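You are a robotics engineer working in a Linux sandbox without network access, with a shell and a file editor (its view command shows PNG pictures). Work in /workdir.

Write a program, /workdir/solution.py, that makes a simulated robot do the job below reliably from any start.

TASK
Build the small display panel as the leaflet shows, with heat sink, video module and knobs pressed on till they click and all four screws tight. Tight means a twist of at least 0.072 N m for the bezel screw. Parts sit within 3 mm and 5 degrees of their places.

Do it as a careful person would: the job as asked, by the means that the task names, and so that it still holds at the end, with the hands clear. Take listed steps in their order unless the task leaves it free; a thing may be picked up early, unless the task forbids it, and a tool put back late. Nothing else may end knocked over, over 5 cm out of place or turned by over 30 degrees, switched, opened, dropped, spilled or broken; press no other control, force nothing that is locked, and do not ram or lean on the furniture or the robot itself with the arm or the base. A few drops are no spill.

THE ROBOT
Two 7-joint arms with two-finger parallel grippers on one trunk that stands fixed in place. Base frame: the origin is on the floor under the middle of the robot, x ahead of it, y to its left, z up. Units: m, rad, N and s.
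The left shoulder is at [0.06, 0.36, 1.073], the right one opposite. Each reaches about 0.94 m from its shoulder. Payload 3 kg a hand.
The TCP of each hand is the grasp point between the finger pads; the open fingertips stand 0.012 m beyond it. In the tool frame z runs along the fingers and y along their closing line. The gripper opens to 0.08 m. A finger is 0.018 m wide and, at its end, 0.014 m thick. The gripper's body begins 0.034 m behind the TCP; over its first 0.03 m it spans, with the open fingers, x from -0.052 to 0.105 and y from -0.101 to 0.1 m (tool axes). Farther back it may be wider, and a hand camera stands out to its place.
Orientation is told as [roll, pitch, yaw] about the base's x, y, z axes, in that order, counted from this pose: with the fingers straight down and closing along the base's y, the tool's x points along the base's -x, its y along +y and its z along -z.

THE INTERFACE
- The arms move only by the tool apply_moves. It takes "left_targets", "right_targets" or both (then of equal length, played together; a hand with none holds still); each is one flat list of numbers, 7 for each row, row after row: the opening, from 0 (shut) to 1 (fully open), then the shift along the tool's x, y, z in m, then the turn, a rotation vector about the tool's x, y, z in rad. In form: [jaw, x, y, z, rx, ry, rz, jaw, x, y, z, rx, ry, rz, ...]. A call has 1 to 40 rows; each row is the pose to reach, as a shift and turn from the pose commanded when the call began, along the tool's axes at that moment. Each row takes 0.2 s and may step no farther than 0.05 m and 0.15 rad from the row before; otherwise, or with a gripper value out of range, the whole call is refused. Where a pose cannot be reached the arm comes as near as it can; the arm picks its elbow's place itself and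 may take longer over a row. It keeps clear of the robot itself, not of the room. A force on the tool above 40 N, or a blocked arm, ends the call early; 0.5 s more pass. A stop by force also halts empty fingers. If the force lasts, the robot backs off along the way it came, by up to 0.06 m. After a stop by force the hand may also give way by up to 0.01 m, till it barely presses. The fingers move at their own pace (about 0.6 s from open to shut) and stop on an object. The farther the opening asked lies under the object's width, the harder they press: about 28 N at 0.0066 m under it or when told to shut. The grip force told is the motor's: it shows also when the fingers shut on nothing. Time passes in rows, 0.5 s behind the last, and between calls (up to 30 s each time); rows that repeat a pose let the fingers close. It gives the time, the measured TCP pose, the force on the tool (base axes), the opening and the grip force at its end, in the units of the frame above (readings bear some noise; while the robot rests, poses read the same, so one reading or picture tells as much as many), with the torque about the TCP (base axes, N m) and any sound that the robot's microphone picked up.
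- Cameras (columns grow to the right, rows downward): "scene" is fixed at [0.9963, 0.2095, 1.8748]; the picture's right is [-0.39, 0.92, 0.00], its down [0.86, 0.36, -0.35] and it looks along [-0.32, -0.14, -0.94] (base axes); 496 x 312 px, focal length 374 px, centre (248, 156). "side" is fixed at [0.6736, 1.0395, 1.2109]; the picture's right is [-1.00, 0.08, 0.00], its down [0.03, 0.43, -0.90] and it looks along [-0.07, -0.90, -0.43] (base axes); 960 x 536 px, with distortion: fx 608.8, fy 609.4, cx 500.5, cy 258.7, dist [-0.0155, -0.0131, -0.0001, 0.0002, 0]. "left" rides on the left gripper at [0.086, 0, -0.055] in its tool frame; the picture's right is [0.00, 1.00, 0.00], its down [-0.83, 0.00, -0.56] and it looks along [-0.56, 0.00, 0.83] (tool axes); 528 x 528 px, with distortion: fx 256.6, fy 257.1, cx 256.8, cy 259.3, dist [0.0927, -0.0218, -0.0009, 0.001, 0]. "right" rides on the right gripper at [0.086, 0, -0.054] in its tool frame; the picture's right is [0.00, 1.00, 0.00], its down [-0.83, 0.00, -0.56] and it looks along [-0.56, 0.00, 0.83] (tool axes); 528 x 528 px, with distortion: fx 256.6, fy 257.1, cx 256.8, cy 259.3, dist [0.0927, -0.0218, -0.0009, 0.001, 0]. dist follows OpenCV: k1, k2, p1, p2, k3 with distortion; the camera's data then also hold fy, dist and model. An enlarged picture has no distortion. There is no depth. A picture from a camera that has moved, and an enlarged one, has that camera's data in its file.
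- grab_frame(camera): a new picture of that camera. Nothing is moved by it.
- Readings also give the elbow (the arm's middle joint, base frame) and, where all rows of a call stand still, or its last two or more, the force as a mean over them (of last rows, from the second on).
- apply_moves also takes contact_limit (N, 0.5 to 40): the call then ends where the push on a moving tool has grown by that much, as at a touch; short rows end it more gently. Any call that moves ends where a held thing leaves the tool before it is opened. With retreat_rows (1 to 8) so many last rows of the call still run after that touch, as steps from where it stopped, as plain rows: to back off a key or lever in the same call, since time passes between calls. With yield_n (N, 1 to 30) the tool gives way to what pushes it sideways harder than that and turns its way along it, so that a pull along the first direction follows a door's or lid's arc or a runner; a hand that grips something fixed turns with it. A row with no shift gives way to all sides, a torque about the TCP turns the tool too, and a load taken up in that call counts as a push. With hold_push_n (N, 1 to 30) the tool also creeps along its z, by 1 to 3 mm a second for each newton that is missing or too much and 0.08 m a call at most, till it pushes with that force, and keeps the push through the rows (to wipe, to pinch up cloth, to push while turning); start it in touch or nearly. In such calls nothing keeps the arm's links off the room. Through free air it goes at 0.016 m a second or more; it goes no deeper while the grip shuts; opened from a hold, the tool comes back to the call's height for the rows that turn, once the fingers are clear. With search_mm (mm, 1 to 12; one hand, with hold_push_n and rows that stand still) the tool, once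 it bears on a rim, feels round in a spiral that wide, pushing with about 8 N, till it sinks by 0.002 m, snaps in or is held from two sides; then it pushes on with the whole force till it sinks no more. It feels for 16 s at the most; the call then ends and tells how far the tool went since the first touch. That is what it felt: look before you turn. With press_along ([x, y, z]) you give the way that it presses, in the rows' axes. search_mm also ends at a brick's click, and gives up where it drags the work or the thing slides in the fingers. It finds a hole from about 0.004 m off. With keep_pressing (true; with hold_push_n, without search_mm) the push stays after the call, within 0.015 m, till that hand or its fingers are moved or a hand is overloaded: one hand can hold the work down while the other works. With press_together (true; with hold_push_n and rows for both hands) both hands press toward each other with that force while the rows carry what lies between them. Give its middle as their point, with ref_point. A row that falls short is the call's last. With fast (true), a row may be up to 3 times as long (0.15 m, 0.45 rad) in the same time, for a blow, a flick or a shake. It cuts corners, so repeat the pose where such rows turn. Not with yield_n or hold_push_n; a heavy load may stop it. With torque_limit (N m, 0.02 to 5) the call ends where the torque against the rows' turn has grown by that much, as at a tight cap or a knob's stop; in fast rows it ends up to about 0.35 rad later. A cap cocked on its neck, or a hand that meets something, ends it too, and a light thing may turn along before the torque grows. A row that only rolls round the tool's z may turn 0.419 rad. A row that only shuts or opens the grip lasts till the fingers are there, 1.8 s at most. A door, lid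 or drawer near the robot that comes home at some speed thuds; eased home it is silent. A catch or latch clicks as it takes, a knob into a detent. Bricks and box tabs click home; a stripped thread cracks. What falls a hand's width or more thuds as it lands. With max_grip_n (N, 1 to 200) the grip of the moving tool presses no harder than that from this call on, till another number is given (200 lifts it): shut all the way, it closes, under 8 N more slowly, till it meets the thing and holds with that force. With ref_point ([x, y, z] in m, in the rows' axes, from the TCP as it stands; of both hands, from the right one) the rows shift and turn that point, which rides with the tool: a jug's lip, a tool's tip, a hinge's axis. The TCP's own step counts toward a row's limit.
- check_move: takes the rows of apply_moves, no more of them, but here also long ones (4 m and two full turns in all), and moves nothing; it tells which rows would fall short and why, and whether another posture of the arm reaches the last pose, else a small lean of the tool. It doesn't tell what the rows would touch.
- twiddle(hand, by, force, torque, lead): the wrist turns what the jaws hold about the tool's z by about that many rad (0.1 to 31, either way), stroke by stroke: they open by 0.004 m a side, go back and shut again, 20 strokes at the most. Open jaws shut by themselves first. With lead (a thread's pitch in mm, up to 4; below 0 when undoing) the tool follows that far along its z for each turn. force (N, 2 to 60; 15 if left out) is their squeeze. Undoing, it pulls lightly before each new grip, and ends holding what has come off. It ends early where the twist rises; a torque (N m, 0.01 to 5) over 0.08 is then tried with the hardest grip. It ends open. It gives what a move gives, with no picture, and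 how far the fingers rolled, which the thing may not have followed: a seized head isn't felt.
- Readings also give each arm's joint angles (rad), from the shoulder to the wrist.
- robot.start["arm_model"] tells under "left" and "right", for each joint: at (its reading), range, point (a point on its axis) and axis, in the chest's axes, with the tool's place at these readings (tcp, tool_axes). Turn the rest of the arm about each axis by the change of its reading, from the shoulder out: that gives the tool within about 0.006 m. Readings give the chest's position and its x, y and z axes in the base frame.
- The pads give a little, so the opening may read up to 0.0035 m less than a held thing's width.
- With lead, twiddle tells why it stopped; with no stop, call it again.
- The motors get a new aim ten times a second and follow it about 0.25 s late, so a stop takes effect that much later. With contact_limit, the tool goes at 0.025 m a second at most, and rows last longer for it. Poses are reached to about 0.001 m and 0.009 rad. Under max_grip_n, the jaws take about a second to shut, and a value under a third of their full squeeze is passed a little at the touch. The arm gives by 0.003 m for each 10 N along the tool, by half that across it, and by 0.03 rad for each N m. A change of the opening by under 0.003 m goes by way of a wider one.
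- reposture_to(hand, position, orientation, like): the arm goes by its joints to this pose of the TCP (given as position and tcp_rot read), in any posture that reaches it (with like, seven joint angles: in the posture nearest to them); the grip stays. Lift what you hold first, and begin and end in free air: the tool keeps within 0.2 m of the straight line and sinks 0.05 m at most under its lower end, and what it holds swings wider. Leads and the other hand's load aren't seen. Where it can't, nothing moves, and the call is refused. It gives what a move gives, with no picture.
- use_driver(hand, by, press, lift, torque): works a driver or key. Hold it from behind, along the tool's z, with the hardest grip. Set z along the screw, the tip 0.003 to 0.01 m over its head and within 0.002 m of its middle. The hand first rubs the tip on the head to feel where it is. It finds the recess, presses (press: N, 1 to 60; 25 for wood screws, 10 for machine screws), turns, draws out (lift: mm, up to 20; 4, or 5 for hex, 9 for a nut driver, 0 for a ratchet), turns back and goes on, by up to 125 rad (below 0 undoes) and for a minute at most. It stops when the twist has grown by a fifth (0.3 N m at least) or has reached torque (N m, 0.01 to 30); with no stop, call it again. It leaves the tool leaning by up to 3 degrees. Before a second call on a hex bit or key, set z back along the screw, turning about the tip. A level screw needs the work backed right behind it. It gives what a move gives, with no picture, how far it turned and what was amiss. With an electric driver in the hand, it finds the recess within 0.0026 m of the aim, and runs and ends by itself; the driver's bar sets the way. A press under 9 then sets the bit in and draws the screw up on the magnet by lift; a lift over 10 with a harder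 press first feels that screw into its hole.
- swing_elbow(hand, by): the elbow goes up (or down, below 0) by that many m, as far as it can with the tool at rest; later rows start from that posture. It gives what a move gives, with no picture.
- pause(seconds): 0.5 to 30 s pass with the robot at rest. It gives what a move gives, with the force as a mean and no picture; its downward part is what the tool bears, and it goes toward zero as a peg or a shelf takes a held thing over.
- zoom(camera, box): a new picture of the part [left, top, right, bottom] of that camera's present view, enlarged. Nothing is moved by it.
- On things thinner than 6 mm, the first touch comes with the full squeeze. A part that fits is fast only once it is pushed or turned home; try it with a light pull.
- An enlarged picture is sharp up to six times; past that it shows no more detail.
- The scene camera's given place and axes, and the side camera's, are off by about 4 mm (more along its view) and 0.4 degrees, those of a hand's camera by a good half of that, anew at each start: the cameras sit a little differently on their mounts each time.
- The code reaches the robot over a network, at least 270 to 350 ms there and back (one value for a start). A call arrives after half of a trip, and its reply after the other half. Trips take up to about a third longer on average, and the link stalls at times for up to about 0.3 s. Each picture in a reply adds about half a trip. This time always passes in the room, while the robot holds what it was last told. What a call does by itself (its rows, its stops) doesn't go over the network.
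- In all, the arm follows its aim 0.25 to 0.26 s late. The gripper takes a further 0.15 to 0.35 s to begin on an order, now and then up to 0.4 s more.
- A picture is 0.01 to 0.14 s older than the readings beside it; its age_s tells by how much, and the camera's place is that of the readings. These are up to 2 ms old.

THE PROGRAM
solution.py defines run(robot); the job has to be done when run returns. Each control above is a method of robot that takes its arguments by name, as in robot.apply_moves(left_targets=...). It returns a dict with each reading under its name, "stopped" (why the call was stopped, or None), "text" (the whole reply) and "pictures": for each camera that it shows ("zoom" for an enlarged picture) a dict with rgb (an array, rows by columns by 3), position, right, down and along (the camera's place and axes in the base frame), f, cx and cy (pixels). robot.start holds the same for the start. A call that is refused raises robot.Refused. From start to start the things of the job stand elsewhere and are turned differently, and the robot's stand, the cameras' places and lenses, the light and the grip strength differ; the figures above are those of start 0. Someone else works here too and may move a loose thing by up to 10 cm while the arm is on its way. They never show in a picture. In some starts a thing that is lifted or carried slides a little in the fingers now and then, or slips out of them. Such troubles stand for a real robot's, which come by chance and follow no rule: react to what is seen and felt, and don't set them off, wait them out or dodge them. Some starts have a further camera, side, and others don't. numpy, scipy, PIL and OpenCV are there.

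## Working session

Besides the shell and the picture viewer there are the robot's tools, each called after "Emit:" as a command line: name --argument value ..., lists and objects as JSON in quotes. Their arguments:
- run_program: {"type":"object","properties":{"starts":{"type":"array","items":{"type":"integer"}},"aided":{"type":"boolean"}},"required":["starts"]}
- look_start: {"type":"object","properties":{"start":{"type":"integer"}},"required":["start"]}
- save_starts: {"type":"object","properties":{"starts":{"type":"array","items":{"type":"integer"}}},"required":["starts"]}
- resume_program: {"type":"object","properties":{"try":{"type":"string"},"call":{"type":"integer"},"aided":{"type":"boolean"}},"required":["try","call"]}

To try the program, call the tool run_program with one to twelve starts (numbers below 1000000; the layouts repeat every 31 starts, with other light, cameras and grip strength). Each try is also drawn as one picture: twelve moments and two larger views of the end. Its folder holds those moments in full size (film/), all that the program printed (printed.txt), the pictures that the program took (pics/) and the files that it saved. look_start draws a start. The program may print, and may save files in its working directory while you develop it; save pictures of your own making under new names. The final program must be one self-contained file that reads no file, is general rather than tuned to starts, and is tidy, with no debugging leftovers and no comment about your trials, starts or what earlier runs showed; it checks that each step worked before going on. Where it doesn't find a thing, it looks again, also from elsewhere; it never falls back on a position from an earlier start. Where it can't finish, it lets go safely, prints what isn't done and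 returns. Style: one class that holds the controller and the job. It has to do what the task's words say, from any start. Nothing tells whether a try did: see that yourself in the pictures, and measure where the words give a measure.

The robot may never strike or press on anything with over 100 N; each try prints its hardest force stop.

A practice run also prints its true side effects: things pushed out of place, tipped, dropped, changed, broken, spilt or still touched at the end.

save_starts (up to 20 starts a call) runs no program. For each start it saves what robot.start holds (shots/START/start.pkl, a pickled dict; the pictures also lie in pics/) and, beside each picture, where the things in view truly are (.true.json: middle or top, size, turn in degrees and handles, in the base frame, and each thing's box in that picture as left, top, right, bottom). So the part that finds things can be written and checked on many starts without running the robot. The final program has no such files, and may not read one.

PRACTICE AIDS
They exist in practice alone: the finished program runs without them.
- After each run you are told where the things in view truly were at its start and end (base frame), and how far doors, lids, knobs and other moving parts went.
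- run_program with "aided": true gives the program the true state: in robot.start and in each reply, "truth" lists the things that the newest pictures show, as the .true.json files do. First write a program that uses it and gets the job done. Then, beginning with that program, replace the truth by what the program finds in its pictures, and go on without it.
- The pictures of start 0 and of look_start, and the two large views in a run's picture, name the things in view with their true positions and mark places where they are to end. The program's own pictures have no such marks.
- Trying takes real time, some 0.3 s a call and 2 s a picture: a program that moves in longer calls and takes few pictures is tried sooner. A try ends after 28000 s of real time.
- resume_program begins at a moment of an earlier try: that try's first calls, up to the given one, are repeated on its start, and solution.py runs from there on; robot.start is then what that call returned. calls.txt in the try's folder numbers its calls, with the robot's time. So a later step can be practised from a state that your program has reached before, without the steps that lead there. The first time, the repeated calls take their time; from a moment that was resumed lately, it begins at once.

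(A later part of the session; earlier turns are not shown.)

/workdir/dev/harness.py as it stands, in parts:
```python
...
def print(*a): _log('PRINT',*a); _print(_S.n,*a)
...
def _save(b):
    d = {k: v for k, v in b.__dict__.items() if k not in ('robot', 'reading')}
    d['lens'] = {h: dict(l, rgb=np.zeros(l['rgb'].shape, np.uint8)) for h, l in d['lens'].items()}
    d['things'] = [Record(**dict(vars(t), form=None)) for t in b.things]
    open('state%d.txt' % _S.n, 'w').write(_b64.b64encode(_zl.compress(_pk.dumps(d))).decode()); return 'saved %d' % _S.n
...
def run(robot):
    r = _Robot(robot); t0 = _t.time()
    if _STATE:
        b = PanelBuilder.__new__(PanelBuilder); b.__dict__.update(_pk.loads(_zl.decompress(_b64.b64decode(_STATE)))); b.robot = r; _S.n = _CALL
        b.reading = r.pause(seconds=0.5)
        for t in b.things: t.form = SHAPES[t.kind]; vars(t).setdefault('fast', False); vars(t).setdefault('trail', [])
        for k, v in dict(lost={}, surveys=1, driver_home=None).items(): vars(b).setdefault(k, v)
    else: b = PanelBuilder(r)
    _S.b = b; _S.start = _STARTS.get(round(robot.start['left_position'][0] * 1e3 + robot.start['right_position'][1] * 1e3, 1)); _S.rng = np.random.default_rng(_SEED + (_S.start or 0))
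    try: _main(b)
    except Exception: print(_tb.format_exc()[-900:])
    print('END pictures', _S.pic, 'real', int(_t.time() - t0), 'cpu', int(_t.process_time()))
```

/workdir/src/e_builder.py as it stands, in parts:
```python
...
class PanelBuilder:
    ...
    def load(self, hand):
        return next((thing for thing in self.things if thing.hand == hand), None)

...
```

Emit:
run_program --starts '[0,13,14,1,3,15,17,18,19,2]' --aided true

```text
start 0: the program ran to its end; ended at 711 s after 232 calls; force stops 0; side effects: none; picture: runs/034_start0/film.png
truly, at the start (base frame, m): main board middle [0.611, 0.381, 0.758], turned -98.0 degrees; round speaker middle [0.551, -0.069, 0.747], turned -165.0 degrees; display module middle [0.69, 0.371, 0.758], turned -98.0 degrees; panel bezel middle [0.83, 0.459, 0.762], turned -84.0 degrees; heat sink middle [0.561, -0.269, 0.752], turned -49.0 degrees; video module middle [0.631, -0.03, 0.747], turned -123.0 degrees; bezel screw middle [0.701, -0.425, 0.748], turned -65.0 degrees; bezel screw middle [0.557, 0.061, 0.748], turned 27.0 degrees; bezel screw middle [0.73, -0.394, 0.748], turned -153.0 degrees; bezel screw middle [0.554, -0.379, 0.748], turned 143.0 degrees; control knob middle [0.693, -0.285, 0.76], turned 97.0 degrees; control knob middle [0.628, -0.463, 0.749], turned -59.0 degrees; display rest middle [0.65, 0.376, 0.746], turned -98.0 degrees; small parts board middle [0.657, -0.224, 0.745], turned -83.0 degrees; panel housing middle [0.745, 0.09, 0.784], turned -90.0 degrees; electric cross screwdriver middle [0.864, -0.252, 0.899], turned -71.0 degrees
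truly, at the end (base frame, m): main board middle [0.611, 0.381, 0.758], turned -98.0 degrees; round speaker middle [0.551, -0.069, 0.747], turned -165.0 degrees; display module middle [0.69, 0.371, 0.758], turned -98.0 degrees; panel bezel middle [0.83, 0.459, 0.762], turned -84.0 degrees; heat sink middle [0.561, -0.269, 0.752], turned -49.0 degrees; video module middle [0.583, 0.187, 0.747], turned -152.0 degrees; bezel screw middle [0.557, 0.061, 0.748], turned 27.0 degrees; bezel screw middle [0.613, -0.025, 0.743], turned 9.0 degrees; control knob middle [0.693, -0.285, 0.76], turned 97.0 degrees; control knob middle [0.628, -0.463, 0.749], turned -59.0 degrees; panel housing middle [0.745, 0.09, 0.784], turned -90.0 degrees; small parts board middle [0.657, -0.224, 0.745], turned -83.0 degrees; cross screwdriver middle [0.782, -0.24, 0.755], turned -90.0 degrees; display rest middle [0.65, 0.376, 0.746], turned -98.0 degrees; way bar (green end pushed in: it drives in; red: o middle [0.859, -0.253, 0.848], slid to 0.005 (shut -0.005, open 0.005); electric cross screwdriver shaft middle [0.864, -0.252, 0.795], turned to 0.0 degrees (shut 0.0, open 360.0)
truly, parts that move: way bar (green end pushed in: it drives in; red: o slides from -5 (shut) to 5 (open) mm: 5 at the start, 5 to 5 on the way, 5 at the end; electric cross screwdriver shaft turns from 0 (shut) to 360 (open) degrees: 0 at the start, 0 to 0 on the way, 0 at the end
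104 Setback: row 1 steps farther than a row can; nothing moved
133 Setback: row 1 steps farther than a row can; nothing moved
136 Setback: row 1 steps farther than a row can; nothing moved
146 Setback: no hand can grip the sink
164 Setback: no hand can grip the sink
168 Setback: no hand can grip the sink
174 Setback: no hand can grip the speaker
178 Setback: no hand can grip the speaker
182 Setback: no hand can grip the speaker
188 Setback: no hand can grip the knob
192 Setback: no hand can grip the knob
196 Setback: no hand can grip the knob
229 Setback: the screw is not where it was
229 = b.take_stock and resumed: return done['board'] or old(b.free_cramped) or True
                                                                 ~~~^^^^^^^^^^^^^^^^
  File "solution.py", line 1520, in persist
    self.recover()
    ~~~~~~~~~~~~^^
  File "solution.py", line 1602, in g
    t0 = _t.process_time() - t0; _log(name, after(self, r, *a), 'cpu %.0f' % t0 if t0 > 5 else ''); return r
                                            ~~~~~^^^^^^^^^^^^^
  File "solution.py", line 1654, in <lambda>
    _wrap('recover', lambda s, r: _save(s))
                                  ~~~~~^^^
  File "solution.py", line 1627, in _save
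    open('state%d.txt' % _S.n, 'w').write(_b64.b64encode(_zl.compress(_pk.dumps(d))).decode()); return 'saved %d' % _S.n
                                                                      ~~~~~~~~~^^^
AttributeError: Can't get local object '_build.<locals>.persist'

229 END pictures 65 real 982 cpu 393

start 13: the program ran to its end; ended at 1154 s after 356 calls; force stops 0; side effects: none; picture: runs/034_start13/film.png
truly, at the start (base frame, m): main board middle [0.537, 0.307, 0.758], turned -92.0 degrees; round speaker middle [0.582, -0.341, 0.758], turned -104.0 degrees; display module middle [0.617, 0.304, 0.758], turned -92.0 degrees; panel bezel middle [0.756, 0.357, 0.762], turned -84.0 degrees; heat sink middle [0.526, -0.006, 0.746], turned -160.0 degrees; video module middle [0.539, -0.514, 0.747], turned 94.0 degrees; bezel screw middle [0.661, -0.477, 0.748], turned 152.0 degrees; bezel screw middle [0.55, -0.082, 0.748], turned 61.0 degrees; bezel screw middle [0.523, -0.167, 0.748], turned -94.0 degrees; bezel screw middle [0.725, -0.492, 0.748], turned -26.0 degrees; control knob middle [0.854, 0.029, 0.749], turned 119.0 degrees; control knob middle [0.564, -0.155, 0.749], turned 89.0 degrees; small parts board middle [0.59, -0.329, 0.745], turned -88.0 degrees; panel housing middle [0.695, -0.01, 0.784], turned -90.0 degrees; display rest middle [0.577, 0.306, 0.746], turned -92.0 degrees; bezel rest middle [0.756, 0.357, 0.749], turned -84.0 degrees
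truly, at the end (base frame, m): main board middle [0.537, 0.307, 0.758], turned -92.0 degrees; round speaker middle [0.536, 0.163, 0.757], turned 90.0 degrees; display module middle [0.617, 0.304, 0.758], turned -92.0 degrees; panel bezel middle [0.756, 0.357, 0.762], turned -84.0 degrees; heat sink middle [0.534, -0.007, 0.755], turned 88.0 degrees; video module middle [0.535, 0.091, 0.76], turned -92.0 degrees; bezel screw middle [0.703, -0.447, 0.743], turned 153.0 degrees; bezel screw middle [0.55, -0.082, 0.748], turned 61.0 degrees; bezel screw middle [0.523, -0.167, 0.748], turned -94.0 degrees; bezel screw middle [0.725, -0.492, 0.748], turned -26.0 degrees; control knob middle [0.854, 0.029, 0.749], turned 119.0 degrees; control knob middle [0.564, -0.155, 0.749], turned 89.0 degrees; cross screwdriver middle [0.719, -0.338, 0.755], turned -83.0 degrees; small parts board middle [0.59, -0.329, 0.745], turned -88.0 degrees; way bar (green end pushed in: it drives in; red: o middle [0.827, -0.177, 0.848], slid to 0.005 (shut -0.005, open 0.005); electric cross screwdriver shaft middle [0.833, -0.177, 0.795], turned to 0.0 degrees (shut 0.0, open 360.0)
truly, parts that move: way bar (green end pushed in: it drives in; red: o slides from -5 (shut) to 5 (open) mm: 5 at the start, 5 to 5 on the way, 5 at the end; electric cross screwdriver shaft turns from 0 (shut) to 360 (open) degrees: 0 at the start, 0 to 0 on the way, 0 at the end
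108 Setback: the right hand has no clear way
145 Setback: no hand can grip the video
149 Setback: no hand can grip the video
153 Setback: no hand can grip the video
188 Setback: no hand can grip the sink
192 Setback: no hand can grip the sink
196 Setback: no hand can grip the sink
234 Setback: no hand can grip the speaker
238 Setback: no hand can grip the speaker
242 Setback: the speaker is not where it was
248 Setback: no hand can grip the knob
252 Setback: no hand can grip the knob
256 Setback: no hand can grip the knob
260 Setback: no hand can grip the knob
268 Setback: no hand can grip the knob
272 Setback: no hand can grip the knob
281 Setback: the screw has moved
285 Setback: the screw is not where it was
338 Setback: no hand can grip the screw
356 Setback: no hand can grip the screw
356 = b.take_stock and resumed: return done['board'] or old(b.free_cramped) or True
                                                                 ~~~^^^^^^^^^^^^^^^^
  File "solution.py", line 1520, in persist
    self.recover()
    ~~~~~~~~~~~~^^
  File "solution.py", line 1602, in g
    t0 = _t.process_time() - t0; _log(name, after(self, r, *a), 'cpu %.0f' % t0 if t0 > 5 else ''); return r
                                            ~~~~~^^^^^^^^^^^^^
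  File "solution.py", line 1654, in <lambda>
    _wrap('recover', lambda s, r: _save(s))
                                  ~~~~~^^^
  File "solution.py", line 1627, in _save
    open('state%d.txt' % _S.n, 'w').write(_b64.b64encode(_zl.compress(_pk.dumps(d))).decode()); return 'saved %d' % _S.n
                                                                      ~~~~~~~~~^^^
AttributeError: Can't get local object '_build.<locals>.persist'

356 END pictures 109 real 1487 cpu 674

start 14: the program ran to its end; ended at 1135 s after 405 calls; force stops 0; side effects: dp video on the floor; picture: runs/034_start14/film.png
truly, at the start (base frame, m): main board middle [0.597, 0.345, 0.758], turned -95.0 degrees; round speaker middle [0.684, -0.259, 0.758], turned 117.0 degrees; display module middle [0.677, 0.339, 0.758], turned -95.0 degrees; panel bezel middle [0.861, 0.36, 0.762], turned -114.0 degrees; heat sink middle [0.719, -0.551, 0.746], turned -25.0 degrees; video module middle [0.546, -0.402, 0.747], turned 157.0 degrees; bezel screw middle [0.625, -0.105, 0.748], turned -147.0 degrees; bezel screw middle [0.585, -0.135, 0.748], turned -178.0 degrees; bezel screw middle [0.569, -0.192, 0.748], turned 111.0 degrees; bezel screw middle [0.619, -0.53, 0.748], turned 11.0 degrees; control knob middle [0.601, 0.012, 0.749], turned -107.0 degrees; control knob middle [0.726, -0.426, 0.76], turned -147.0 degrees; small parts board middle [0.655, -0.34, 0.745], turned -90.0 degrees; display rest middle [0.637, 0.342, 0.746], turned -95.0 degrees; electric cross screwdriver middle [0.869, -0.271, 0.899], turned -104.0 degrees; cross screwdriver middle [0.786, -0.328, 0.755], turned -91.0 degrees
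truly, at the end (base frame, m): main board middle [0.597, 0.345, 0.758], turned -95.0 degrees; round speaker middle [0.586, 0.166, 0.757], turned 91.0 degrees; display module middle [0.677, 0.339, 0.758], turned -95.0 degrees; panel bezel middle [0.861, 0.36, 0.762], turned -114.0 degrees; heat sink middle [0.719, -0.551, 0.746], turned -25.0 degrees; video module middle [0.093, -0.451, 0.007], turned -18.0 degrees; bezel screw middle [0.544, -0.094, 0.743], turned -119.0 degrees; bezel screw middle [0.585, -0.135, 0.748], turned -178.0 degrees; bezel screw middle [0.585, -0.061, 0.743], turned -124.0 degrees; bezel screw middle [0.586, 0.09, 0.748], turned 57.0 degrees; control knob middle [0.601, 0.012, 0.749], turned -107.0 degrees; control knob middle [0.726, -0.426, 0.76], turned -147.0 degrees; panel housing middle [0.745, -0.01, 0.784], turned -90.0 degrees; small parts board middle [0.655, -0.34, 0.745], turned -90.0 degrees; cross screwdriver middle [0.786, -0.328, 0.755], turned -91.0 degrees; way bar (green end pushed in: it drives in; red: o middle [0.864, -0.27, 0.848], slid to 0.005 (shut -0.005, open 0.005)
truly, parts that move: way bar (green end pushed in: it drives in; red: o slides from -5 (shut) to 5 (open) mm: 5 at the start, 5 to 5 on the way, 5 at the end; electric cross screwdriver shaft turns from 0 (shut) to 360 (open) degrees: 0 at the start, 0 to 0 on the way, 0 at the end
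93 Setback: the fingers met something at the video
104 Setback: the fingers missed the video
117 Setback: row 1 steps farther than a row can; nothing moved
124 Setback: the video is not where it was
205 Setback: no loose video is to be seen
230 Setback: row 1 steps farther than a row can; nothing moved
236 Setback: no hand can grip the sink
240 Setback: no hand can grip the sink
244 Setback: no hand can grip the sink
248 Setback: no hand can grip the sink
252 Setback: no hand can grip the sink
256 Setback: no hand can grip the sink
293 Setback: no hand can grip the speaker
297 Setback: no hand can grip the speaker
301 Setback: no hand can grip the speaker
307 Setback: no hand can grip the knob
311 Setback: no hand can grip the knob
315 Setback: no hand can grip the knob
319 Setback: no hand can grip the knob
323 Setback: no hand can grip the knob
327 Setback: no hand can grip the knob
345 Setback: the right hand did not arrive
374 Setback: row 1 steps farther than a row can; nothing moved
402 turn done['board'] or old(b.free_cramped) or True
                                                                 ~~~^^^^^^^^^^^^^^^^
  File "solution.py", line 1522, in persist
    if step(*arguments):
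       ~~~~^^^^^^^^^^^^
  File "solution.py", line 1602, in g
    t0 = _t.process_time() - t0; _log(name, after(self, r, *a), 'cpu %.0f' % t0 if t0 > 5 else ''); return r
                                            ~~~~~^^^^^^^^^^^^^
  File "solution.py", line 1648, in <lambda>
    _wrap('free_cramped', lambda s, r: (r, _save(s)))
                                           ~~~~~^^^
  File "solution.py", line 1627, in _save
    open('state%d.txt' % _S.n, 'w').write(_b64.b64encode(_zl.compress(_pk.dumps(d))).decode()); return 'saved %d' % _S.n
                                                                      ~~~~~~~~~^^^
AttributeError: Can't get local object '_build.<locals>.persist'

402 END pictures 125 real 1588 cpu 727

start 1: the program ran to its end; ended at 61 s after 33 calls; force stops 0; side effects: none; picture: runs/034_start1/film.png
truly, at the start (base frame, m): main board middle [0.597, 0.409, 0.758], turned -89.0 degrees; round speaker middle [0.674, -0.082, 0.747], turned -19.0 degrees; display module middle [0.677, 0.41, 0.758], turned -89.0 degrees; panel bezel middle [0.818, 0.398, 0.762], turned -100.0 degrees; heat sink middle [0.607, 0.062, 0.746], turned 113.0 degrees; video module middle [0.639, -0.442, 0.747], turned 77.0 degrees; bezel screw middle [0.541, -0.187, 0.748], turned 76.0 degrees; bezel screw middle [0.65, 0.045, 0.748], turned -165.0 degrees; bezel screw middle [0.549, -0.007, 0.748], turned 162.0 degrees; bezel screw middle [0.678, -0.379, 0.748], turned -24.0 degrees; control knob middle [0.604, -0.222, 0.76], turned -43.0 degrees; control knob middle [0.614, -0.043, 0.749], turned 24.0 degrees; display rest middle [0.637, 0.409, 0.746], turned -89.0 degrees; small parts board middle [0.655, -0.24, 0.745], turned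 -90.0 degrees; electric cross screwdriver middle [0.92, -0.207, 0.899], turned -82.0 degrees; bezel rest middle [0.818, 0.398, 0.749], turned -100.0 degrees
truly, at the end (base frame, m): main board middle [0.597, 0.409, 0.758], turned -89.0 degrees; round speaker middle [0.674, -0.082, 0.747], turned -19.0 degrees; display module middle [0.677, 0.41, 0.758], turned -89.0 degrees; panel bezel middle [0.818, 0.398, 0.762], turned -100.0 degrees; heat sink middle [0.607, 0.062, 0.746], turned 113.0 degrees; video module middle [0.639, -0.442, 0.747], turned 77.0 degrees; bezel screw middle [0.541, -0.187, 0.748], turned 76.0 degrees; bezel screw middle [0.65, 0.045, 0.748], turned -165.0 degrees; bezel screw middle [0.549, -0.007, 0.748], turned 162.0 degrees; bezel screw middle [0.678, -0.379, 0.748], turned -24.0 degrees; control knob middle [0.604, -0.222, 0.76], turned -43.0 degrees; control knob middle [0.614, -0.043, 0.749], turned 24.0 degrees; panel housing middle [0.745, 0.09, 0.784], turned -90.0 degrees; display rest middle [0.637, 0.409, 0.746], turned -89.0 degrees; bezel rest middle [0.818, 0.398, 0.749], turned -100.0 degrees
truly, parts that move: way bar (green end pushed in: it drives in; red: o slides from -5 (shut) to 5 (open) mm: 5 at the start, 5 to 5 on the way, 5 at the end
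33 guments):
       ~~~~^^^^^^^^^^^^
  File "solution.py", line 1602, in g
    t0 = _t.process_time() - t0; _log(name, after(self, r, *a), 'cpu %.0f' % t0 if t0 > 5 else ''); return r
                                            ~~~~~^^^^^^^^^^^^^
  File "solution.py", line 1628, in <lambda>
    _wrap('find_housing', lambda s, r: (_p(s.panel), *[_d(difference(pose(), s.mount[h]) * [1, 1, 1, 17.45, 17.45, 17.45]) for h in HANDS], _save(s)))
                                                                                                                                            ~~~~~^^^
  File "solution.py", line 1627, in _save
    open('state%d.txt' % _S.n, 'w').write(_b64.b64encode(_zl.compress(_pk.dumps(d))).decode()); return 'saved %d' % _S.n
                                                                      ~~~~~~~~~^^^
AttributeError: Can't get local object '_build.<locals>.persist'

33 END pictures 9 real 61 cpu 3

start 3: the program ran to its end; ended at 63 s after 33 calls; force stops 0; side effects: none; picture: runs/034_start3/film.png
truly, at the start (base frame, m): main board middle [0.613, 0.341, 0.758], turned -90.0 degrees; round speaker middle [0.595, -0.355, 0.758], turned 18.0 degrees; display module middle [0.693, 0.342, 0.758], turned -90.0 degrees; panel bezel middle [0.82, 0.359, 0.762], turned -84.0 degrees; heat sink middle [0.571, 0.026, 0.746], turned -56.0 degrees; video module middle [0.552, -0.17, 0.747], turned -40.0 degrees; bezel screw middle [0.616, 0.017, 0.748], turned 72.0 degrees; bezel screw middle [0.567, -0.024, 0.748], turned 70.0 degrees; bezel screw middle [0.748, -0.463, 0.748], turned -149.0 degrees; bezel screw middle [0.775, -0.477, 0.748], turned 172.0 degrees; control knob middle [0.661, -0.314, 0.76], turned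 -80.0 degrees; control knob middle [0.666, -0.129, 0.749], turned 167.0 degrees; display rest middle [0.653, 0.341, 0.746], turned -90.0 degrees; small parts board middle [0.655, -0.29, 0.745], turned -90.0 degrees; bezel rest middle [0.82, 0.359, 0.749], turned -84.0 degrees; cross screwdriver middle [0.799, -0.268, 0.755], turned -97.0 degrees
truly, at the end (base frame, m): main board middle [0.613, 0.341, 0.758], turned -90.0 degrees; round speaker middle [0.595, -0.355, 0.758], turned 18.0 degrees; display module middle [0.693, 0.342, 0.758], turned -90.0 degrees; panel bezel middle [0.82, 0.359, 0.762], turned -84.0 degrees; heat sink middle [0.571, 0.026, 0.746], turned -56.0 degrees; video module middle [0.552, -0.17, 0.747], turned -40.0 degrees; bezel screw middle [0.616, 0.017, 0.748], turned 72.0 degrees; bezel screw middle [0.567, -0.024, 0.748], turned 70.0 degrees; bezel screw middle [0.748, -0.463, 0.748], turned -149.0 degrees; bezel screw middle [0.775, -0.477, 0.748], turned 172.0 degrees; control knob middle [0.661, -0.314, 0.76], turned -80.0 degrees; control knob middle [0.666, -0.129, 0.749], turned 167.0 degrees; panel housing middle [0.745, 0.04, 0.784], turned -90.0 degrees; display rest middle [0.653, 0.341, 0.746], turned -90.0 degrees; bezel rest middle [0.82, 0.359, 0.749], turned -84.0 degrees
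truly, parts that move: way bar (green end pushed in: it drives in; red: o slides from -5 (shut) to 5 (open) mm: 5 at the start, 5 to 5 on the way, 5 at the end
33 guments):
       ~~~~^^^^^^^^^^^^
  File "solution.py", line 1602, in g
    t0 = _t.process_time() - t0; _log(name, after(self, r, *a), 'cpu %.0f' % t0 if t0 > 5 else ''); return r
                                            ~~~~~^^^^^^^^^^^^^
  File "solution.py", line 1628, in <lambda>
    _wrap('find_housing', lambda s, r: (_p(s.panel), *[_d(difference(pose(), s.mount[h]) * [1, 1, 1, 17.45, 17.45, 17.45]) for h in HANDS], _save(s)))
                                                                                                                                            ~~~~~^^^
  File "solution.py", line 1627, in _save
    open('state%d.txt' % _S.n, 'w').write(_b64.b64encode(_zl.compress(_pk.dumps(d))).decode()); return 'saved %d' % _S.n
                                                                      ~~~~~~~~~^^^
AttributeError: Can't get local object '_build.<locals>.persist'

33 END pictures 9 real 60 cpu 3

start 15: the program ran to its end; ended at 59 s after 32 calls; force stops 0; side effects: none; picture: runs/034_start15/film.png
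truly, at the start (base frame, m): main board middle [0.539, 0.406, 0.758], turned -91.0 degrees; round speaker middle [0.59, -0.348, 0.758], turned -27.0 degrees; display module middle [0.619, 0.405, 0.758], turned -91.0 degrees; panel bezel middle [0.793, 0.426, 0.762], turned -86.0 degrees; heat sink middle [0.709, -0.415, 0.746], turned 84.0 degrees; video module middle [0.526, -0.41, 0.747], turned 134.0 degrees; bezel screw middle [0.578, -0.042, 0.748], turned -127.0 degrees; bezel screw middle [0.819, 0.006, 0.748], turned -176.0 degrees; bezel screw middle [0.637, -0.081, 0.748], turned -44.0 degrees; bezel screw middle [0.503, -0.234, 0.748], turned 65.0 degrees; control knob middle [0.557, 0.09, 0.749], turned -151.0 degrees; control knob middle [0.555, 0.006, 0.749], turned 139.0 degrees; electric cross screwdriver middle [0.872, -0.21, 0.899], turned -118.0 degrees; way bar (green end pushed in: it drives in; red: o middle [0.868, -0.208, 0.848], slid to 0.005 (shut -0.005, open 0.005); electric cross screwdriver shaft middle [0.873, -0.211, 0.795], turned to 0.0 degrees (shut 0.0, open 360.0); small parts board middle [0.605, -0.24, 0.745], turned -90.0 degrees
truly, at the end (base frame, m): main board middle [0.539, 0.406, 0.758], turned -91.0 degrees; round speaker middle [0.59, -0.348, 0.758], turned -27.0 degrees; display module middle [0.619, 0.405, 0.758], turned -91.0 degrees; panel bezel middle [0.793, 0.426, 0.762], turned -86.0 degrees; heat sink middle [0.709, -0.415, 0.746], turned 84.0 degrees; video module middle [0.526, -0.41, 0.747], turned 134.0 degrees; bezel screw middle [0.578, -0.042, 0.748], turned -127.0 degrees; bezel screw middle [0.819, 0.006, 0.748], turned -176.0 degrees; bezel screw middle [0.637, -0.081, 0.748], turned -44.0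 degrees; bezel screw middle [0.503, -0.234, 0.748], turned 65.0 degrees; control knob middle [0.557, 0.09, 0.749], turned -151.0 degrees; control knob middle [0.555, 0.006, 0.749], turned 139.0 degrees; panel housing middle [0.695, 0.09, 0.784], turned -90.0 degrees; display rest middle [0.579, 0.405, 0.746], turned -91.0 degrees; bezel rest middle [0.793, 0.426, 0.749], turned -86.0 degrees; electric cross screwdriver middle [0.872, -0.21, 0.899], turned -118.0 degrees
truly, parts that move: way bar (green end pushed in: it drives in; red: o slides from -5 (shut) to 5 (open) mm: 5 at the start, 5 to 5 on the way, 5 at the end; electric cross screwdriver shaft turns from 0 (shut) to 360 (open) degrees: 0 at the start, 0 to 0 on the way, 0 at the end
32 guments):
       ~~~~^^^^^^^^^^^^
  File "solution.py", line 1602, in g
    t0 = _t.process_time() - t0; _log(name, after(self, r, *a), 'cpu %.0f' % t0 if t0 > 5 else ''); return r
                                            ~~~~~^^^^^^^^^^^^^
  File "solution.py", line 1628, in <lambda>
    _wrap('find_housing', lambda s, r: (_p(s.panel), *[_d(difference(pose(), s.mount[h]) * [1, 1, 1, 17.45, 17.45, 17.45]) for h in HANDS], _save(s)))
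                                                                                                                                            ~~~~~^^^
  File "solution.py", line 1627, in _save
    open('state%d.txt' % _S.n, 'w').write(_b64.b64encode(_zl.compress(_pk.dumps(d))).decode()); return 'saved %d' % _S.n
                                                                      ~~~~~~~~~^^^
AttributeError: Can't get local object '_build.<locals>.persist'

32 END pictures 9 real 69 cpu 3

start 17: the program ran to its end; ended at 55 s after 32 calls; force stops 0; side effects: none; picture: runs/034_start17/film.png
truly, at the start (base frame, m): main board middle [0.542, 0.455, 0.758], turned -95.0 degrees; round speaker middle [0.682, -0.391, 0.747], turned 107.0 degrees; display module middle [0.622, 0.448, 0.758], turned -95.0 degrees; panel bezel middle [0.781, 0.379, 0.762], turned -86.0 degrees; heat sink middle [0.541, -0.002, 0.746], turned 64.0 degrees; video module middle [0.655, -0.107, 0.747], turned 170.0 degrees; bezel screw middle [0.501, -0.258, 0.748], turned 150.0 degrees; bezel screw middle [0.599, -0.004, 0.748], turned 101.0 degrees; bezel screw middle [0.561, -0.443, 0.748], turned -49.0 degrees; bezel screw middle [0.591, -0.398, 0.748], turned 11.0 degrees; control knob middle [0.563, -0.083, 0.749], turned 92.0 degrees; control knob middle [0.489, -0.388, 0.749], turned -38.0 degrees; electric cross screwdriver middle [0.834, -0.234, 0.899], turned -103.0 degrees; way bar (green end pushed in: it drives in; red: o middle [0.829, -0.233, 0.848], slid to 0.005 (shut -0.005, open 0.005); small parts board middle [0.605, -0.24, 0.745], turned -90.0 degrees; panel housing middle [0.695, 0.09, 0.784], turned -90.0 degrees
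truly, at the end (base frame, m): main board middle [0.542, 0.455, 0.758], turned -95.0 degrees; round speaker middle [0.682, -0.391, 0.747], turned 107.0 degrees; display module middle [0.622, 0.448, 0.758], turned -95.0 degrees; panel bezel middle [0.781, 0.379, 0.762], turned -86.0 degrees; heat sink middle [0.541, -0.002, 0.746], turned 64.0 degrees; video module middle [0.655, -0.107, 0.747], turned 170.0 degrees; bezel screw middle [0.501, -0.258, 0.748], turned 150.0 degrees; bezel screw middle [0.599, -0.004, 0.748], turned 101.0 degrees; bezel screw middle [0.561, -0.443, 0.748], turned -49.0 degrees; bezel screw middle [0.591, -0.398, 0.748], turned 11.0 degrees; control knob middle [0.563, -0.083, 0.749], turned 92.0 degrees; control knob middle [0.489, -0.388, 0.749], turned -38.0 degrees; panel housing middle [0.695, 0.09, 0.784], turned -90.0 degrees; display rest middle [0.582, 0.452, 0.746], turned -95.0 degrees; electric cross screwdriver middle [0.834, -0.234, 0.899], turned -103.0 degrees; leaflet middle [0.975, 0.074, 0.873], turned -93.0 degrees
truly, parts that move: way bar (green end pushed in: it drives in; red: o slides from -5 (shut) to 5 (open) mm: 5 at the start, 5 to 5 on the way, 5 at the end
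32 guments):
       ~~~~^^^^^^^^^^^^
  File "solution.py", line 1602, in g
    t0 = _t.process_time() - t0; _log(name, after(self, r, *a), 'cpu %.0f' % t0 if t0 > 5 else ''); return r
                                            ~~~~~^^^^^^^^^^^^^
  File "solution.py", line 1628, in <lambda>
    _wrap('find_housing', lambda s, r: (_p(s.panel), *[_d(difference(pose(), s.mount[h]) * [1, 1, 1, 17.45, 17.45, 17.45]) for h in HANDS], _save(s)))
                                                                                                                                            ~~~~~^^^
  File "solution.py", line 1627, in _save
    open('state%d.txt' % _S.n, 'w').write(_b64.b64encode(_zl.compress(_pk.dumps(d))).decode()); return 'saved %d' % _S.n
                                                                      ~~~~~~~~~^^^
AttributeError: Can't get local object '_build.<locals>.persist'

32 END pictures 9 real 60 cpu 3

start 18: the program ran to its end; ended at 62 s after 33 calls; force stops 0; side effects: none; picture: runs/034_start18/film.png
truly, at the start (base frame, m): main board middle [0.565, 0.249, 0.758], turned -80.0 degrees; round speaker middle [0.55, -0.147, 0.747], turned -175.0 degrees; display module middle [0.644, 0.263, 0.758], turned -80.0 degrees; panel bezel middle [0.789, 0.252, 0.762], turned -86.0 degrees; heat sink middle [0.847, -0.052, 0.746], turned 114.0 degrees; video module middle [0.83, -0.246, 0.747], turned 51.0 degrees; bezel screw middle [0.493, -0.115, 0.748], turned 155.0 degrees; bezel screw middle [0.52, -0.259, 0.748], turned 79.0 degrees; bezel screw middle [0.718, -0.249, 0.748], turned -90.0 degrees; bezel screw middle [0.64, -0.264, 0.748], turned -102.0 degrees; control knob middle [0.656, -0.382, 0.76],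 turned 178.0 degrees; control knob middle [0.541, -0.446, 0.76], turned 116.0 degrees; display rest middle [0.605, 0.256, 0.746], turned -80.0 degrees; electric cross screwdriver middle [0.845, -0.393, 0.899], turned -76.0 degrees; way bar (green end pushed in: it drives in; red: o middle [0.841, -0.394, 0.848], slid to 0.005 (shut -0.005, open 0.005); bezel rest middle [0.789, 0.252, 0.749], turned -86.0 degrees
truly, at the end (base frame, m): main board middle [0.565, 0.249, 0.758], turned -80.0 degrees; round speaker middle [0.55, -0.147, 0.747], turned -175.0 degrees; display module middle [0.644, 0.263, 0.758], turned -80.0 degrees; panel bezel middle [0.789, 0.252, 0.762], turned -86.0 degrees; heat sink middle [0.847, -0.052, 0.746], turned 114.0 degrees; video module middle [0.83, -0.246, 0.747], turned 51.0 degrees; bezel screw middle [0.493, -0.115, 0.748], turned 155.0 degrees; bezel screw middle [0.52, -0.259, 0.748], turned 79.0 degrees; bezel screw middle [0.718, -0.249, 0.748], turned -90.0 degrees; bezel screw middle [0.64, -0.264, 0.748], turned -102.0 degrees; control knob middle [0.656, -0.382, 0.76], turned 178.0 degrees; control knob middle [0.541, -0.446, 0.76], turned 116.0 degrees; panel housing middle [0.695, -0.06, 0.784], turned -90.0 degrees; display rest middle [0.605, 0.256, 0.746], turned -80.0 degrees; bezel rest middle [0.789, 0.252, 0.749], turned -86.0 degrees; leaflet middle [0.994, -0.094, 0.873], turned -90.0 degrees
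truly, parts that move: way bar (green end pushed in: it drives in; red: o slides from -5 (shut) to 5 (open) mm: 5 at the start, 5 to 5 on the way, 5 at the end
33 guments):
       ~~~~^^^^^^^^^^^^
  File "solution.py", line 1602, in g
    t0 = _t.process_time() - t0; _log(name, after(self, r, *a), 'cpu %.0f' % t0 if t0 > 5 else ''); return r
                                            ~~~~~^^^^^^^^^^^^^
  File "solution.py", line 1628, in <lambda>
    _wrap('find_housing', lambda s, r: (_p(s.panel), *[_d(difference(pose(), s.mount[h]) * [1, 1, 1, 17.45, 17.45, 17.45]) for h in HANDS], _save(s)))
                                                                                                                                            ~~~~~^^^
  File "solution.py", line 1627, in _save
    open('state%d.txt' % _S.n, 'w').write(_b64.b64encode(_zl.compress(_pk.dumps(d))).decode()); return 'saved %d' % _S.n
                                                                      ~~~~~~~~~^^^
AttributeError: Can't get local object '_build.<locals>.persist'

33 END pictures 9 real 51 cpu 3

start 19: the program ran to its end; ended at 55 s after 31 calls; force stops 0; side effects: none; picture: runs/034_start19/film.png
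truly, at the start (base frame, m): main board middle [0.562, 0.508, 0.758], turned -85.0 degrees; round speaker middle [0.675, -0.176, 0.758], turned -157.0 degrees; display module middle [0.641, 0.516, 0.758], turned -85.0 degrees; panel bezel middle [0.825, 0.499, 0.762], turned -84.0 degrees; heat sink middle [0.524, 0.152, 0.746], turned 161.0 degrees; video module middle [0.546, -0.002, 0.747], turned -130.0 degrees; bezel screw middle [0.703, -0.37, 0.748], turned 68.0 degrees; bezel screw middle [0.788, -0.317, 0.748], turned -118.0 degrees; bezel screw middle [0.495, -0.171, 0.748], turned 25.0 degrees; control knob middle [0.541, -0.344, 0.749], turned 62.0 degrees; control knob middle [0.516, -0.114, 0.756], turned 178.0 degrees; display rest middle [0.602, 0.512, 0.746], turned -85.0 degrees; small parts board middle [0.605, -0.19, 0.745], turned -90.0 degrees; electric cross screwdriver middle [0.856, -0.188, 0.899], turned -95.0 degrees; panel housing middle [0.695, 0.14, 0.784], turned -90.0 degrees; cross screwdriver middle [0.732, -0.19, 0.755], turned -90.0 degrees
truly, at the end (base frame, m): main board middle [0.562, 0.508, 0.758], turned -85.0 degrees; round speaker middle [0.675, -0.176, 0.758], turned -157.0 degrees; display module middle [0.641, 0.516, 0.758], turned -85.0 degrees; panel bezel middle [0.825, 0.499, 0.762], turned -84.0 degrees; heat sink middle [0.524, 0.152, 0.746], turned 161.0 degrees; video module middle [0.546, -0.002, 0.747], turned -130.0 degrees; bezel screw middle [0.789, 0.063, 0.748], turned -127.0 degrees; bezel screw middle [0.703, -0.37, 0.748], turned 68.0 degrees; bezel screw middle [0.788, -0.317, 0.748], turned -118.0 degrees; bezel screw middle [0.495, -0.171, 0.748], turned 25.0 degrees; control knob middle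 [0.541, -0.344, 0.749], turned 62.0 degrees; control knob middle [0.516, -0.114, 0.756], turned 178.0 degrees; panel housing middle [0.695, 0.14, 0.784], turned -90.0 degrees; display rest middle [0.602, 0.512, 0.746], turned -85.0 degrees; bezel rest middle [0.825, 0.499, 0.749], turned -84.0 degrees; electric cross screwdriver middle [0.856, -0.188, 0.899], turned -95.0 degrees
truly, parts that move: way bar (green end pushed in: it drives in; red: o slides from -5 (shut) to 5 (open) mm: 5 at the start, 5 to 5 on the way, 5 at the end
31 guments):
       ~~~~^^^^^^^^^^^^
  File "solution.py", line 1602, in g
    t0 = _t.process_time() - t0; _log(name, after(self, r, *a), 'cpu %.0f' % t0 if t0 > 5 else ''); return r
                                            ~~~~~^^^^^^^^^^^^^
  File "solution.py", line 1628, in <lambda>
    _wrap('find_housing', lambda s, r: (_p(s.panel), *[_d(difference(pose(), s.mount[h]) * [1, 1, 1, 17.45, 17.45, 17.45]) for h in HANDS], _save(s)))
                                                                                                                                            ~~~~~^^^
  File "solution.py", line 1627, in _save
    open('state%d.txt' % _S.n, 'w').write(_b64.b64encode(_zl.compress(_pk.dumps(d))).decode()); return 'saved %d' % _S.n
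                                                                      ~~~~~~~~~^^^
AttributeError: Can't get local object '_build.<locals>.persist'

31 END pictures 9 real 46 cpu 3

start 2: the program ran to its end; ended at 59 s after 34 calls; force stops 0; side effects: none; picture: runs/034_start2/film.png
truly, at the start (base frame, m): main board middle [0.56, 0.25, 0.758], turned -96.0 degrees; round speaker middle [0.511, -0.254, 0.747], turned 87.0 degrees; display module middle [0.639, 0.242, 0.758], turned -96.0 degrees; panel bezel middle [0.803, 0.295, 0.762], turned -100.0 degrees; heat sink middle [0.577, -0.22, 0.746], turned -115.0 degrees; video module middle [0.512, -0.546, 0.747], turned -161.0 degrees; bezel screw middle [0.52, -0.069, 0.748], turned 70.0 degrees; bezel screw middle [0.536, -0.148, 0.748], turned 48.0 degrees; bezel screw middle [0.592, -0.093, 0.748], turned 96.0 degrees; bezel screw middle [0.481, -0.385, 0.748], turned 177.0 degrees; control knob middle [0.666, -0.299, 0.76], turned -18.0 degrees; control knob middle [0.716, -0.531, 0.749], turned -173.0 degrees; display rest middle [0.599, 0.246, 0.746], turned -96.0 degrees; bezel rest middle [0.803, 0.295, 0.749], turned -100.0 degrees; small parts board middle [0.605, -0.39, 0.745], turned -90.0 degrees; electric cross screwdriver middle [0.831, -0.341, 0.899], turned -75.0 degrees
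truly, at the end (base frame, m): main board middle [0.56, 0.25, 0.758], turned -96.0 degrees; round speaker middle [0.511, -0.254, 0.747], turned 87.0 degrees; display module middle [0.639, 0.242, 0.758], turned -96.0 degrees; panel bezel middle [0.803, 0.295, 0.762], turned -100.0 degrees; heat sink middle [0.577, -0.22, 0.746], turned -115.0 degrees; video module middle [0.512, -0.546, 0.747], turned -161.0 degrees; bezel screw middle [0.52, -0.069, 0.748], turned 70.0 degrees; bezel screw middle [0.536, -0.148, 0.748], turned 48.0 degrees; bezel screw middle [0.592, -0.093, 0.748], turned 96.0 degrees; bezel screw middle [0.481, -0.385, 0.748], turned 177.0 degrees; control knob middle [0.666, -0.299, 0.76], turned -18.0 degrees; control knob middle [0.716, -0.531, 0.749], turned -173.0 degrees; panel housing middle [0.695, -0.06, 0.784], turned -90.0 degrees; display rest middle [0.599, 0.246, 0.746], turned -96.0 degrees; electric cross screwdriver middle [0.831, -0.341, 0.899], turned -75.0 degrees; way bar (green end pushed in: it drives in; red: o middle [0.826, -0.342, 0.848], slid to 0.005 (shut -0.005, open 0.005)
truly, parts that move: way bar (green end pushed in: it drives in; red: o slides from -5 (shut) to 5 (open) mm: 5 at the start, 5 to 5 on the way, 5 at the end; electric cross screwdriver shaft turns from 0 (shut) to 360 (open) degrees: 0 at the start, 0 to 0 on the way, 0 at the end
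34 guments):
       ~~~~^^^^^^^^^^^^
  File "solution.py", line 1602, in g
    t0 = _t.process_time() - t0; _log(name, after(self, r, *a), 'cpu %.0f' % t0 if t0 > 5 else ''); return r
                                            ~~~~~^^^^^^^^^^^^^
  File "solution.py", line 1628, in <lambda>
    _wrap('find_housing', lambda s, r: (_p(s.panel), *[_d(difference(pose(), s.mount[h]) * [1, 1, 1, 17.45, 17.45, 17.45]) for h in HANDS], _save(s)))
                                                                                                                                            ~~~~~^^^
  File "solution.py", line 1627, in _save
    open('state%d.txt' % _S.n, 'w').write(_b64.b64encode(_zl.compress(_pk.dumps(d))).decode()); return 'saved %d' % _S.n
                                                                      ~~~~~~~~~^^^
AttributeError: Can't get local object '_build.<locals>.persist'

34 END pictures 9 real 62 cpu 3
```

```bash
cd /workdir && sed -i "s/if k not in ('robot', 'reading')/if k not in ('robot', 'reading', 'persist')/; s/print(_tb.format_exc()\[-900:\])/_log(_tb.format_exc()); print(_tb.format_exc()[-200:])/" dev/harness.py; dev/lg 034_start14 86 124 160 | grep -v "plan None"; echo; dev/lg 034_start0 92 142 160 | grep -v "plan None"; echo;  dev/lg 034_start13 100 142 160 | grep -v "plan None"
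```

```text
  89  143 look video right ok q0.98 e6.9 rel (392.7 -198.6 -14.1 y-113.1 t0.7) T-err [ 0.1 -0.5 -0.1] tilt 0 foot 740 
  89  143 plan video right w26 cost 33.2 grip 30 pick [ 28.  -12.3  27.9] 
  89  143 plan video right w26 cost 33.2 grip 30 pick [ 28.  -12.3  27.9] 
  93  163    .mv right 4 z 761.7 F [-0.6 -0.8  0.3] w 32.8  r13 touch 
  99  174 look video right ok q0.97 e7.7 rel (392.5 -198.5 -13.6 y-113.0 t0.7) T-err [ 0.3 -0.4  0.4] tilt 0 foot 740 
  99  174 plan video right w40 cost 33.9 grip 35 pick [-13.2 -31.9 -63.4] 
  99  174 plan video right w40 cost 33.9 grip 35 pick [-13.2 -31.9 -63.4] 
 103  195    .mv right 4 z 790.8 F [ 0.3 -0.1  0.1] w 46.6   OUT
 104  199 !! close_on the fingers missed the video
 108  203 look video right ok q0.96 e7.5 rel (392.7 -198.8 -13.5 y-113.2 t1.0) T-err [-0.1 -0.5  0.5] tilt 0 foot 740 
 108  203 plan video right w26 cost 32.5 grip 30 pick [ 27.5 -12.7  28. ] 
 108  203 plan video right w26 cost 32.5 grip 30 pick [ 27.5 -12.7  28. ] 
 112  223    .mv right 4 z 758.7 F [-0.9 -0.5  0.2] w 32.8   
 113  229 close_on w 25.4 hover q0.97 e5.5 off [-1.01 -0.46 -0.48|-0.2 0.0 -0.1] 
 117  235    .mv right z 800.2 F [ 0.   0.4 -0.5] w 25.4   OUT
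 124  249 look video right NO q0.00 e-0.4 rel (157.2 -189.5 112.5 y40.3 t30.0) T-err [ 0.1 -0.7  0.6] tilt 30 foot 856 cpu 12

  99  199    .mv left 4 z 759.0 F [ 0.1 -0.2 -0.5] w 32.7   
 100  204 close_on w 25.4 hover q0.97 e5.5 off [0.75 0.59 -0.75|0.2 0.1 0.1] 
 104  211    .mv left z 806.2 F [ 0.7  0.6 -0.2] w 25.4   OUT
 108  224 has_slid video True q0.62 e2.0 [2.54 -1.23 2.86|3.7 5.5 3.1] T-err [-1.1 -0.4 -1.4] tilt 5 foot 749 at [-26. -15.   7.] 
 111  228 has_slid video True q0.64 e1.3 [2.91 -1.14 -0.08|2.3 7.1 2.0] T-err [-2.8  1.1 -2.1] tilt 8 foot 754 at [-22. -17.  11.] 
 114  232 has_slid video False q0.64 e1.9 [-0.60 0.07 0.10|0.6 -0.1 -0.2] T-err [-2.8  1.  -3.1] tilt 2 foot 759 at [-26. -23.  13.] 
 116  235    .mv left 3 z 762.0 F [ 0.8  0.2 -0.9] w 25.4   
 122  244 look video left ok q0.95 e7.5 rel (-49.9 -157.5 -14.5 y126.9 t0.6) T-err [-0.6  0.7 -0.5] tilt 0 foot 740 
 122  244 plan video left w26 cost 30.0 grip 30 pick [-24.4 -18.6  14.2] cpu 6
 122  244 plan video left w26 cost 30.0 grip 30 pick [-24.4 -18.6  14.2] cpu 6
 126  278    .mv left 4 z 759.6 F [0.1 0.2 0.2] w 33.0   
 127  284 close_on w 25.1 hover q0.97 e5.4 off [0.53 1.00 0.81|-0.0 -0.0 -0.2] 
 129  285    .chk left hand would fall short: row 10, 11,  (row 10: joint 6 at its end (1 is at the shoulder); short by 0.004 m and 0.157 rad; another posture o
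 130  285    .chk left hand would fall short: row 10, 11,  (row 10: joint 6 at its end (1 is at the shoulder); short by 0.004 m and 0.157 rad; another posture o
 133  291    .mv left z 852.2 F [ 0.1  0.8 -0.7] w 25.1   OUT
 134  294    .chk left hand would fall short: row 1, 2, 3, (row 1: joint 6 at its end (1 is at the shoulder); short by 0.004 m and 0.0 rad; another posture of t

 100  176    .chk right hand would fall short: row 5, 6, 7 (row 5: joint 6 at its end (1 is at the shoulder); short by 0.022 m and 0.122 rad; another posture of
 101  176    .chk right hand would fall short: row 5, 6, 7 (row 5: joint 6 at its end (1 is at the shoulder); short by 0.022 m and 0.122 rad; another posture of
 102  176    .chk right hand would fall short: row 7, 8, 9 (row 7: joint 6 at its end (1 is at the shoulder); short by 0.025 m and 0.157 rad; another posture of
 103  176    .chk right hand would fall short: row 4, 5, 6 (row 4: joint 6 at its end (1 is at the shoulder); short by 0.011 m and 0.052 rad; another posture of
 104  176    .chk right hand would fall short: row 4, 5, 6 (row 4: joint 6 at its end (1 is at the shoulder); short by 0.011 m and 0.052 rad; another posture of
 105  176    .chk right hand would fall short: row 6, 7, 8 (row 6: joint 6 at its end (1 is at the shoulder); short by 0.014 m and 0.087 rad; another posture of
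 106  176    .chk right hand would fall short: row 4, 5, 6 (row 4: joint 6 at its end (1 is at the shoulder); short by 0.019 m and 0.087 rad; another posture of
 107  176    .chk right hand would fall short: row 4, 5, 6 (row 4: joint 6 at its end (1 is at the shoulder); short by 0.019 m and 0.087 rad; another posture of
 108  176    .chk right hand would fall short: row 5, 6, 7 (row 5: joint 6 at its end (1 is at the shoulder); short by 0.016 m and 0.087 rad; another posture of
 112  188 has_slid video False q0.78 e3.5 [0.42 0.45 -1.28|-0.0 -1.1 0.3] T-err [ 0.1  1.1 -0.8] tilt 0 foot 756 at [ 29.  -8. -13.] 
 114  190    .mv right 3 z 757.8 F [-0.9  0.   0.6] w 25.3  r5 touch 
 120  199 look video right ok q0.96 e7.6 rel (-99.4 -161.0 -14.2 y-105.4 t0.5) T-err [-1.1 -0.4 -0.2] tilt 0 foot 740 
 120  199 plan video right w26 cost 30.9 grip 30 pick [ 29.3  -8.2 -13.5] cpu 5
 120  199 plan video right w26 cost 30.9 grip 30 pick [ 29.3  -8.2 -13.5] cpu 6
 124  232    .mv right 4 z 758.6 F [ 0.4  0.5 -0.2] w 33.2   
 125  238 close_on w 25.4 hover q0.98 e5.5 off [-0.03 -0.34 -0.25|0.0 0.0 0.0] 
 131  251 has_slid video False q0.77 e2.7 [0.72 0.87 -0.47|-0.9 -0.7 0.5] T-err [ 0.6 -0.1 -0.9] tilt 91 foot 754 at [ -0. -60.  91.] 
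 133  252    .mv right 3 z 768.3 F [-0.1  0.6  0.3] w 25.4  r5 touch 
 135  258 TURNED video (-100.1 -152.8 5.6 y179.9 t90.1) saved 135
 139  267    .reposture right [ 1.   0.6 -1.5  2.   0.6  1.2 -0.8]
```

```bash
cd /workdir && python3 - <<'E'
import pickle,numpy as np
d=pickle.load(open('shots/0/start.pkl','rb')); m=d['arm_model']['right']
print({k:v for k,v in m.items() if k!='joints'})
for j in m['joints']: print(j)
E
grep -h "\.chk" runs/03[1-4]*/log.txt | grep -o "(row [0-9]*: [a-z0-9 ]*" | sed 's/row [0-9]*//' | sort | uniq -c; grep -H OUT runs/03[1-4]*/log.txt | cut -c1-110; grep -h -m1 "\.chk" runs/034_start13/log.txt
```

```text
{'at': [0.30037, -0.20926, 0.11467, 2.24729, 0.0267, 1.10235, 0.40003], 'range': [[-2.86234, 2.86234], [-1.72788, 1.72788], [-2.86234, 2.86234], [0.10472, 3.03687], [-2.86234, 2.86234], [-0.57596, 3.12414], [-3.64774, 2.07694]], 'point': [[0.06, -0.36, 0.0], [0.06, -0.36, 0.0], [-0.0027, -0.3794, 0.3091], [0.0711, -0.3467, 0.3261], [0.42, -0.1966, 0.2264], [0.42, -0.1966, 0.2264], [0.5011, -0.1622, 0.1194]], 'axis': [[0.0, 0.0, 1.0], [-0.2959, 0.9552, 0.0], [-0.1984, -0.0615, 0.9782], [-0.4008, 0.9159, -0.0238], [0.8217, 0.3479, -0.4515], [-0.3898, 0.9209, 0.0001], [0.0, 0.0001, -1.0]], 'slides': [False, False, False, False, False, False, False], 'tcp': [0.5011, -0.1622, 0.0194], 'tool_axes': [[-1.0, -0.0004, 0.0], [-0.0004, 1.0, 0.0001], [0.0, 0.0001, -1.0]]}
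    220 (: joint 1 at its end 
     14 (: joint 6 at its end 
runs/031_start3/log.txt: 216  386    .mv right z 1073.8 F [-0.1  0.1  0. ] w 32.4   OUT
runs/033_start11/log.txt: 676 1361    .mv right 10 3 z 827.5 F [-1.6 -0.6  2. ] w 28.3  r8 sank OUT
runs/034_start0/log.txt: 104  211    .mv left z 806.2 F [ 0.7  0.6 -0.2] w 25.4   OUT
runs/034_start0/log.txt: 133  291    .mv left z 852.2 F [ 0.1  0.8 -0.7] w 25.1   OUT
runs/034_start14/log.txt: 103  195    .mv right 4 z 790.8 F [ 0.3 -0.1  0.1] w 46.6   OUT
runs/034_start14/log.txt: 117  235    .mv right z 800.2 F [ 0.   0.4 -0.5] w 25.4   OUT
runs/034_start14/log.txt: 345  969    .mv right z 783.0 F [0.5 0.6 0.4] w 7.7   OUT
runs/034_start14/log.txt: 374 1049    .mv right z 792.3 F [-0.4  0.4  0.1] w 7.8   OUT
 100  176    .chk right hand would fall short: row 5, 6, 7 (row 5: joint 6 at its end (1 is at the shoulder); short by 0.022 m and 0.122 rad; another posture of the arm reaches the last posTraceback (most recent call last):
  File "<stdin>", line 4, in <module>
KeyError: 'joints'
```

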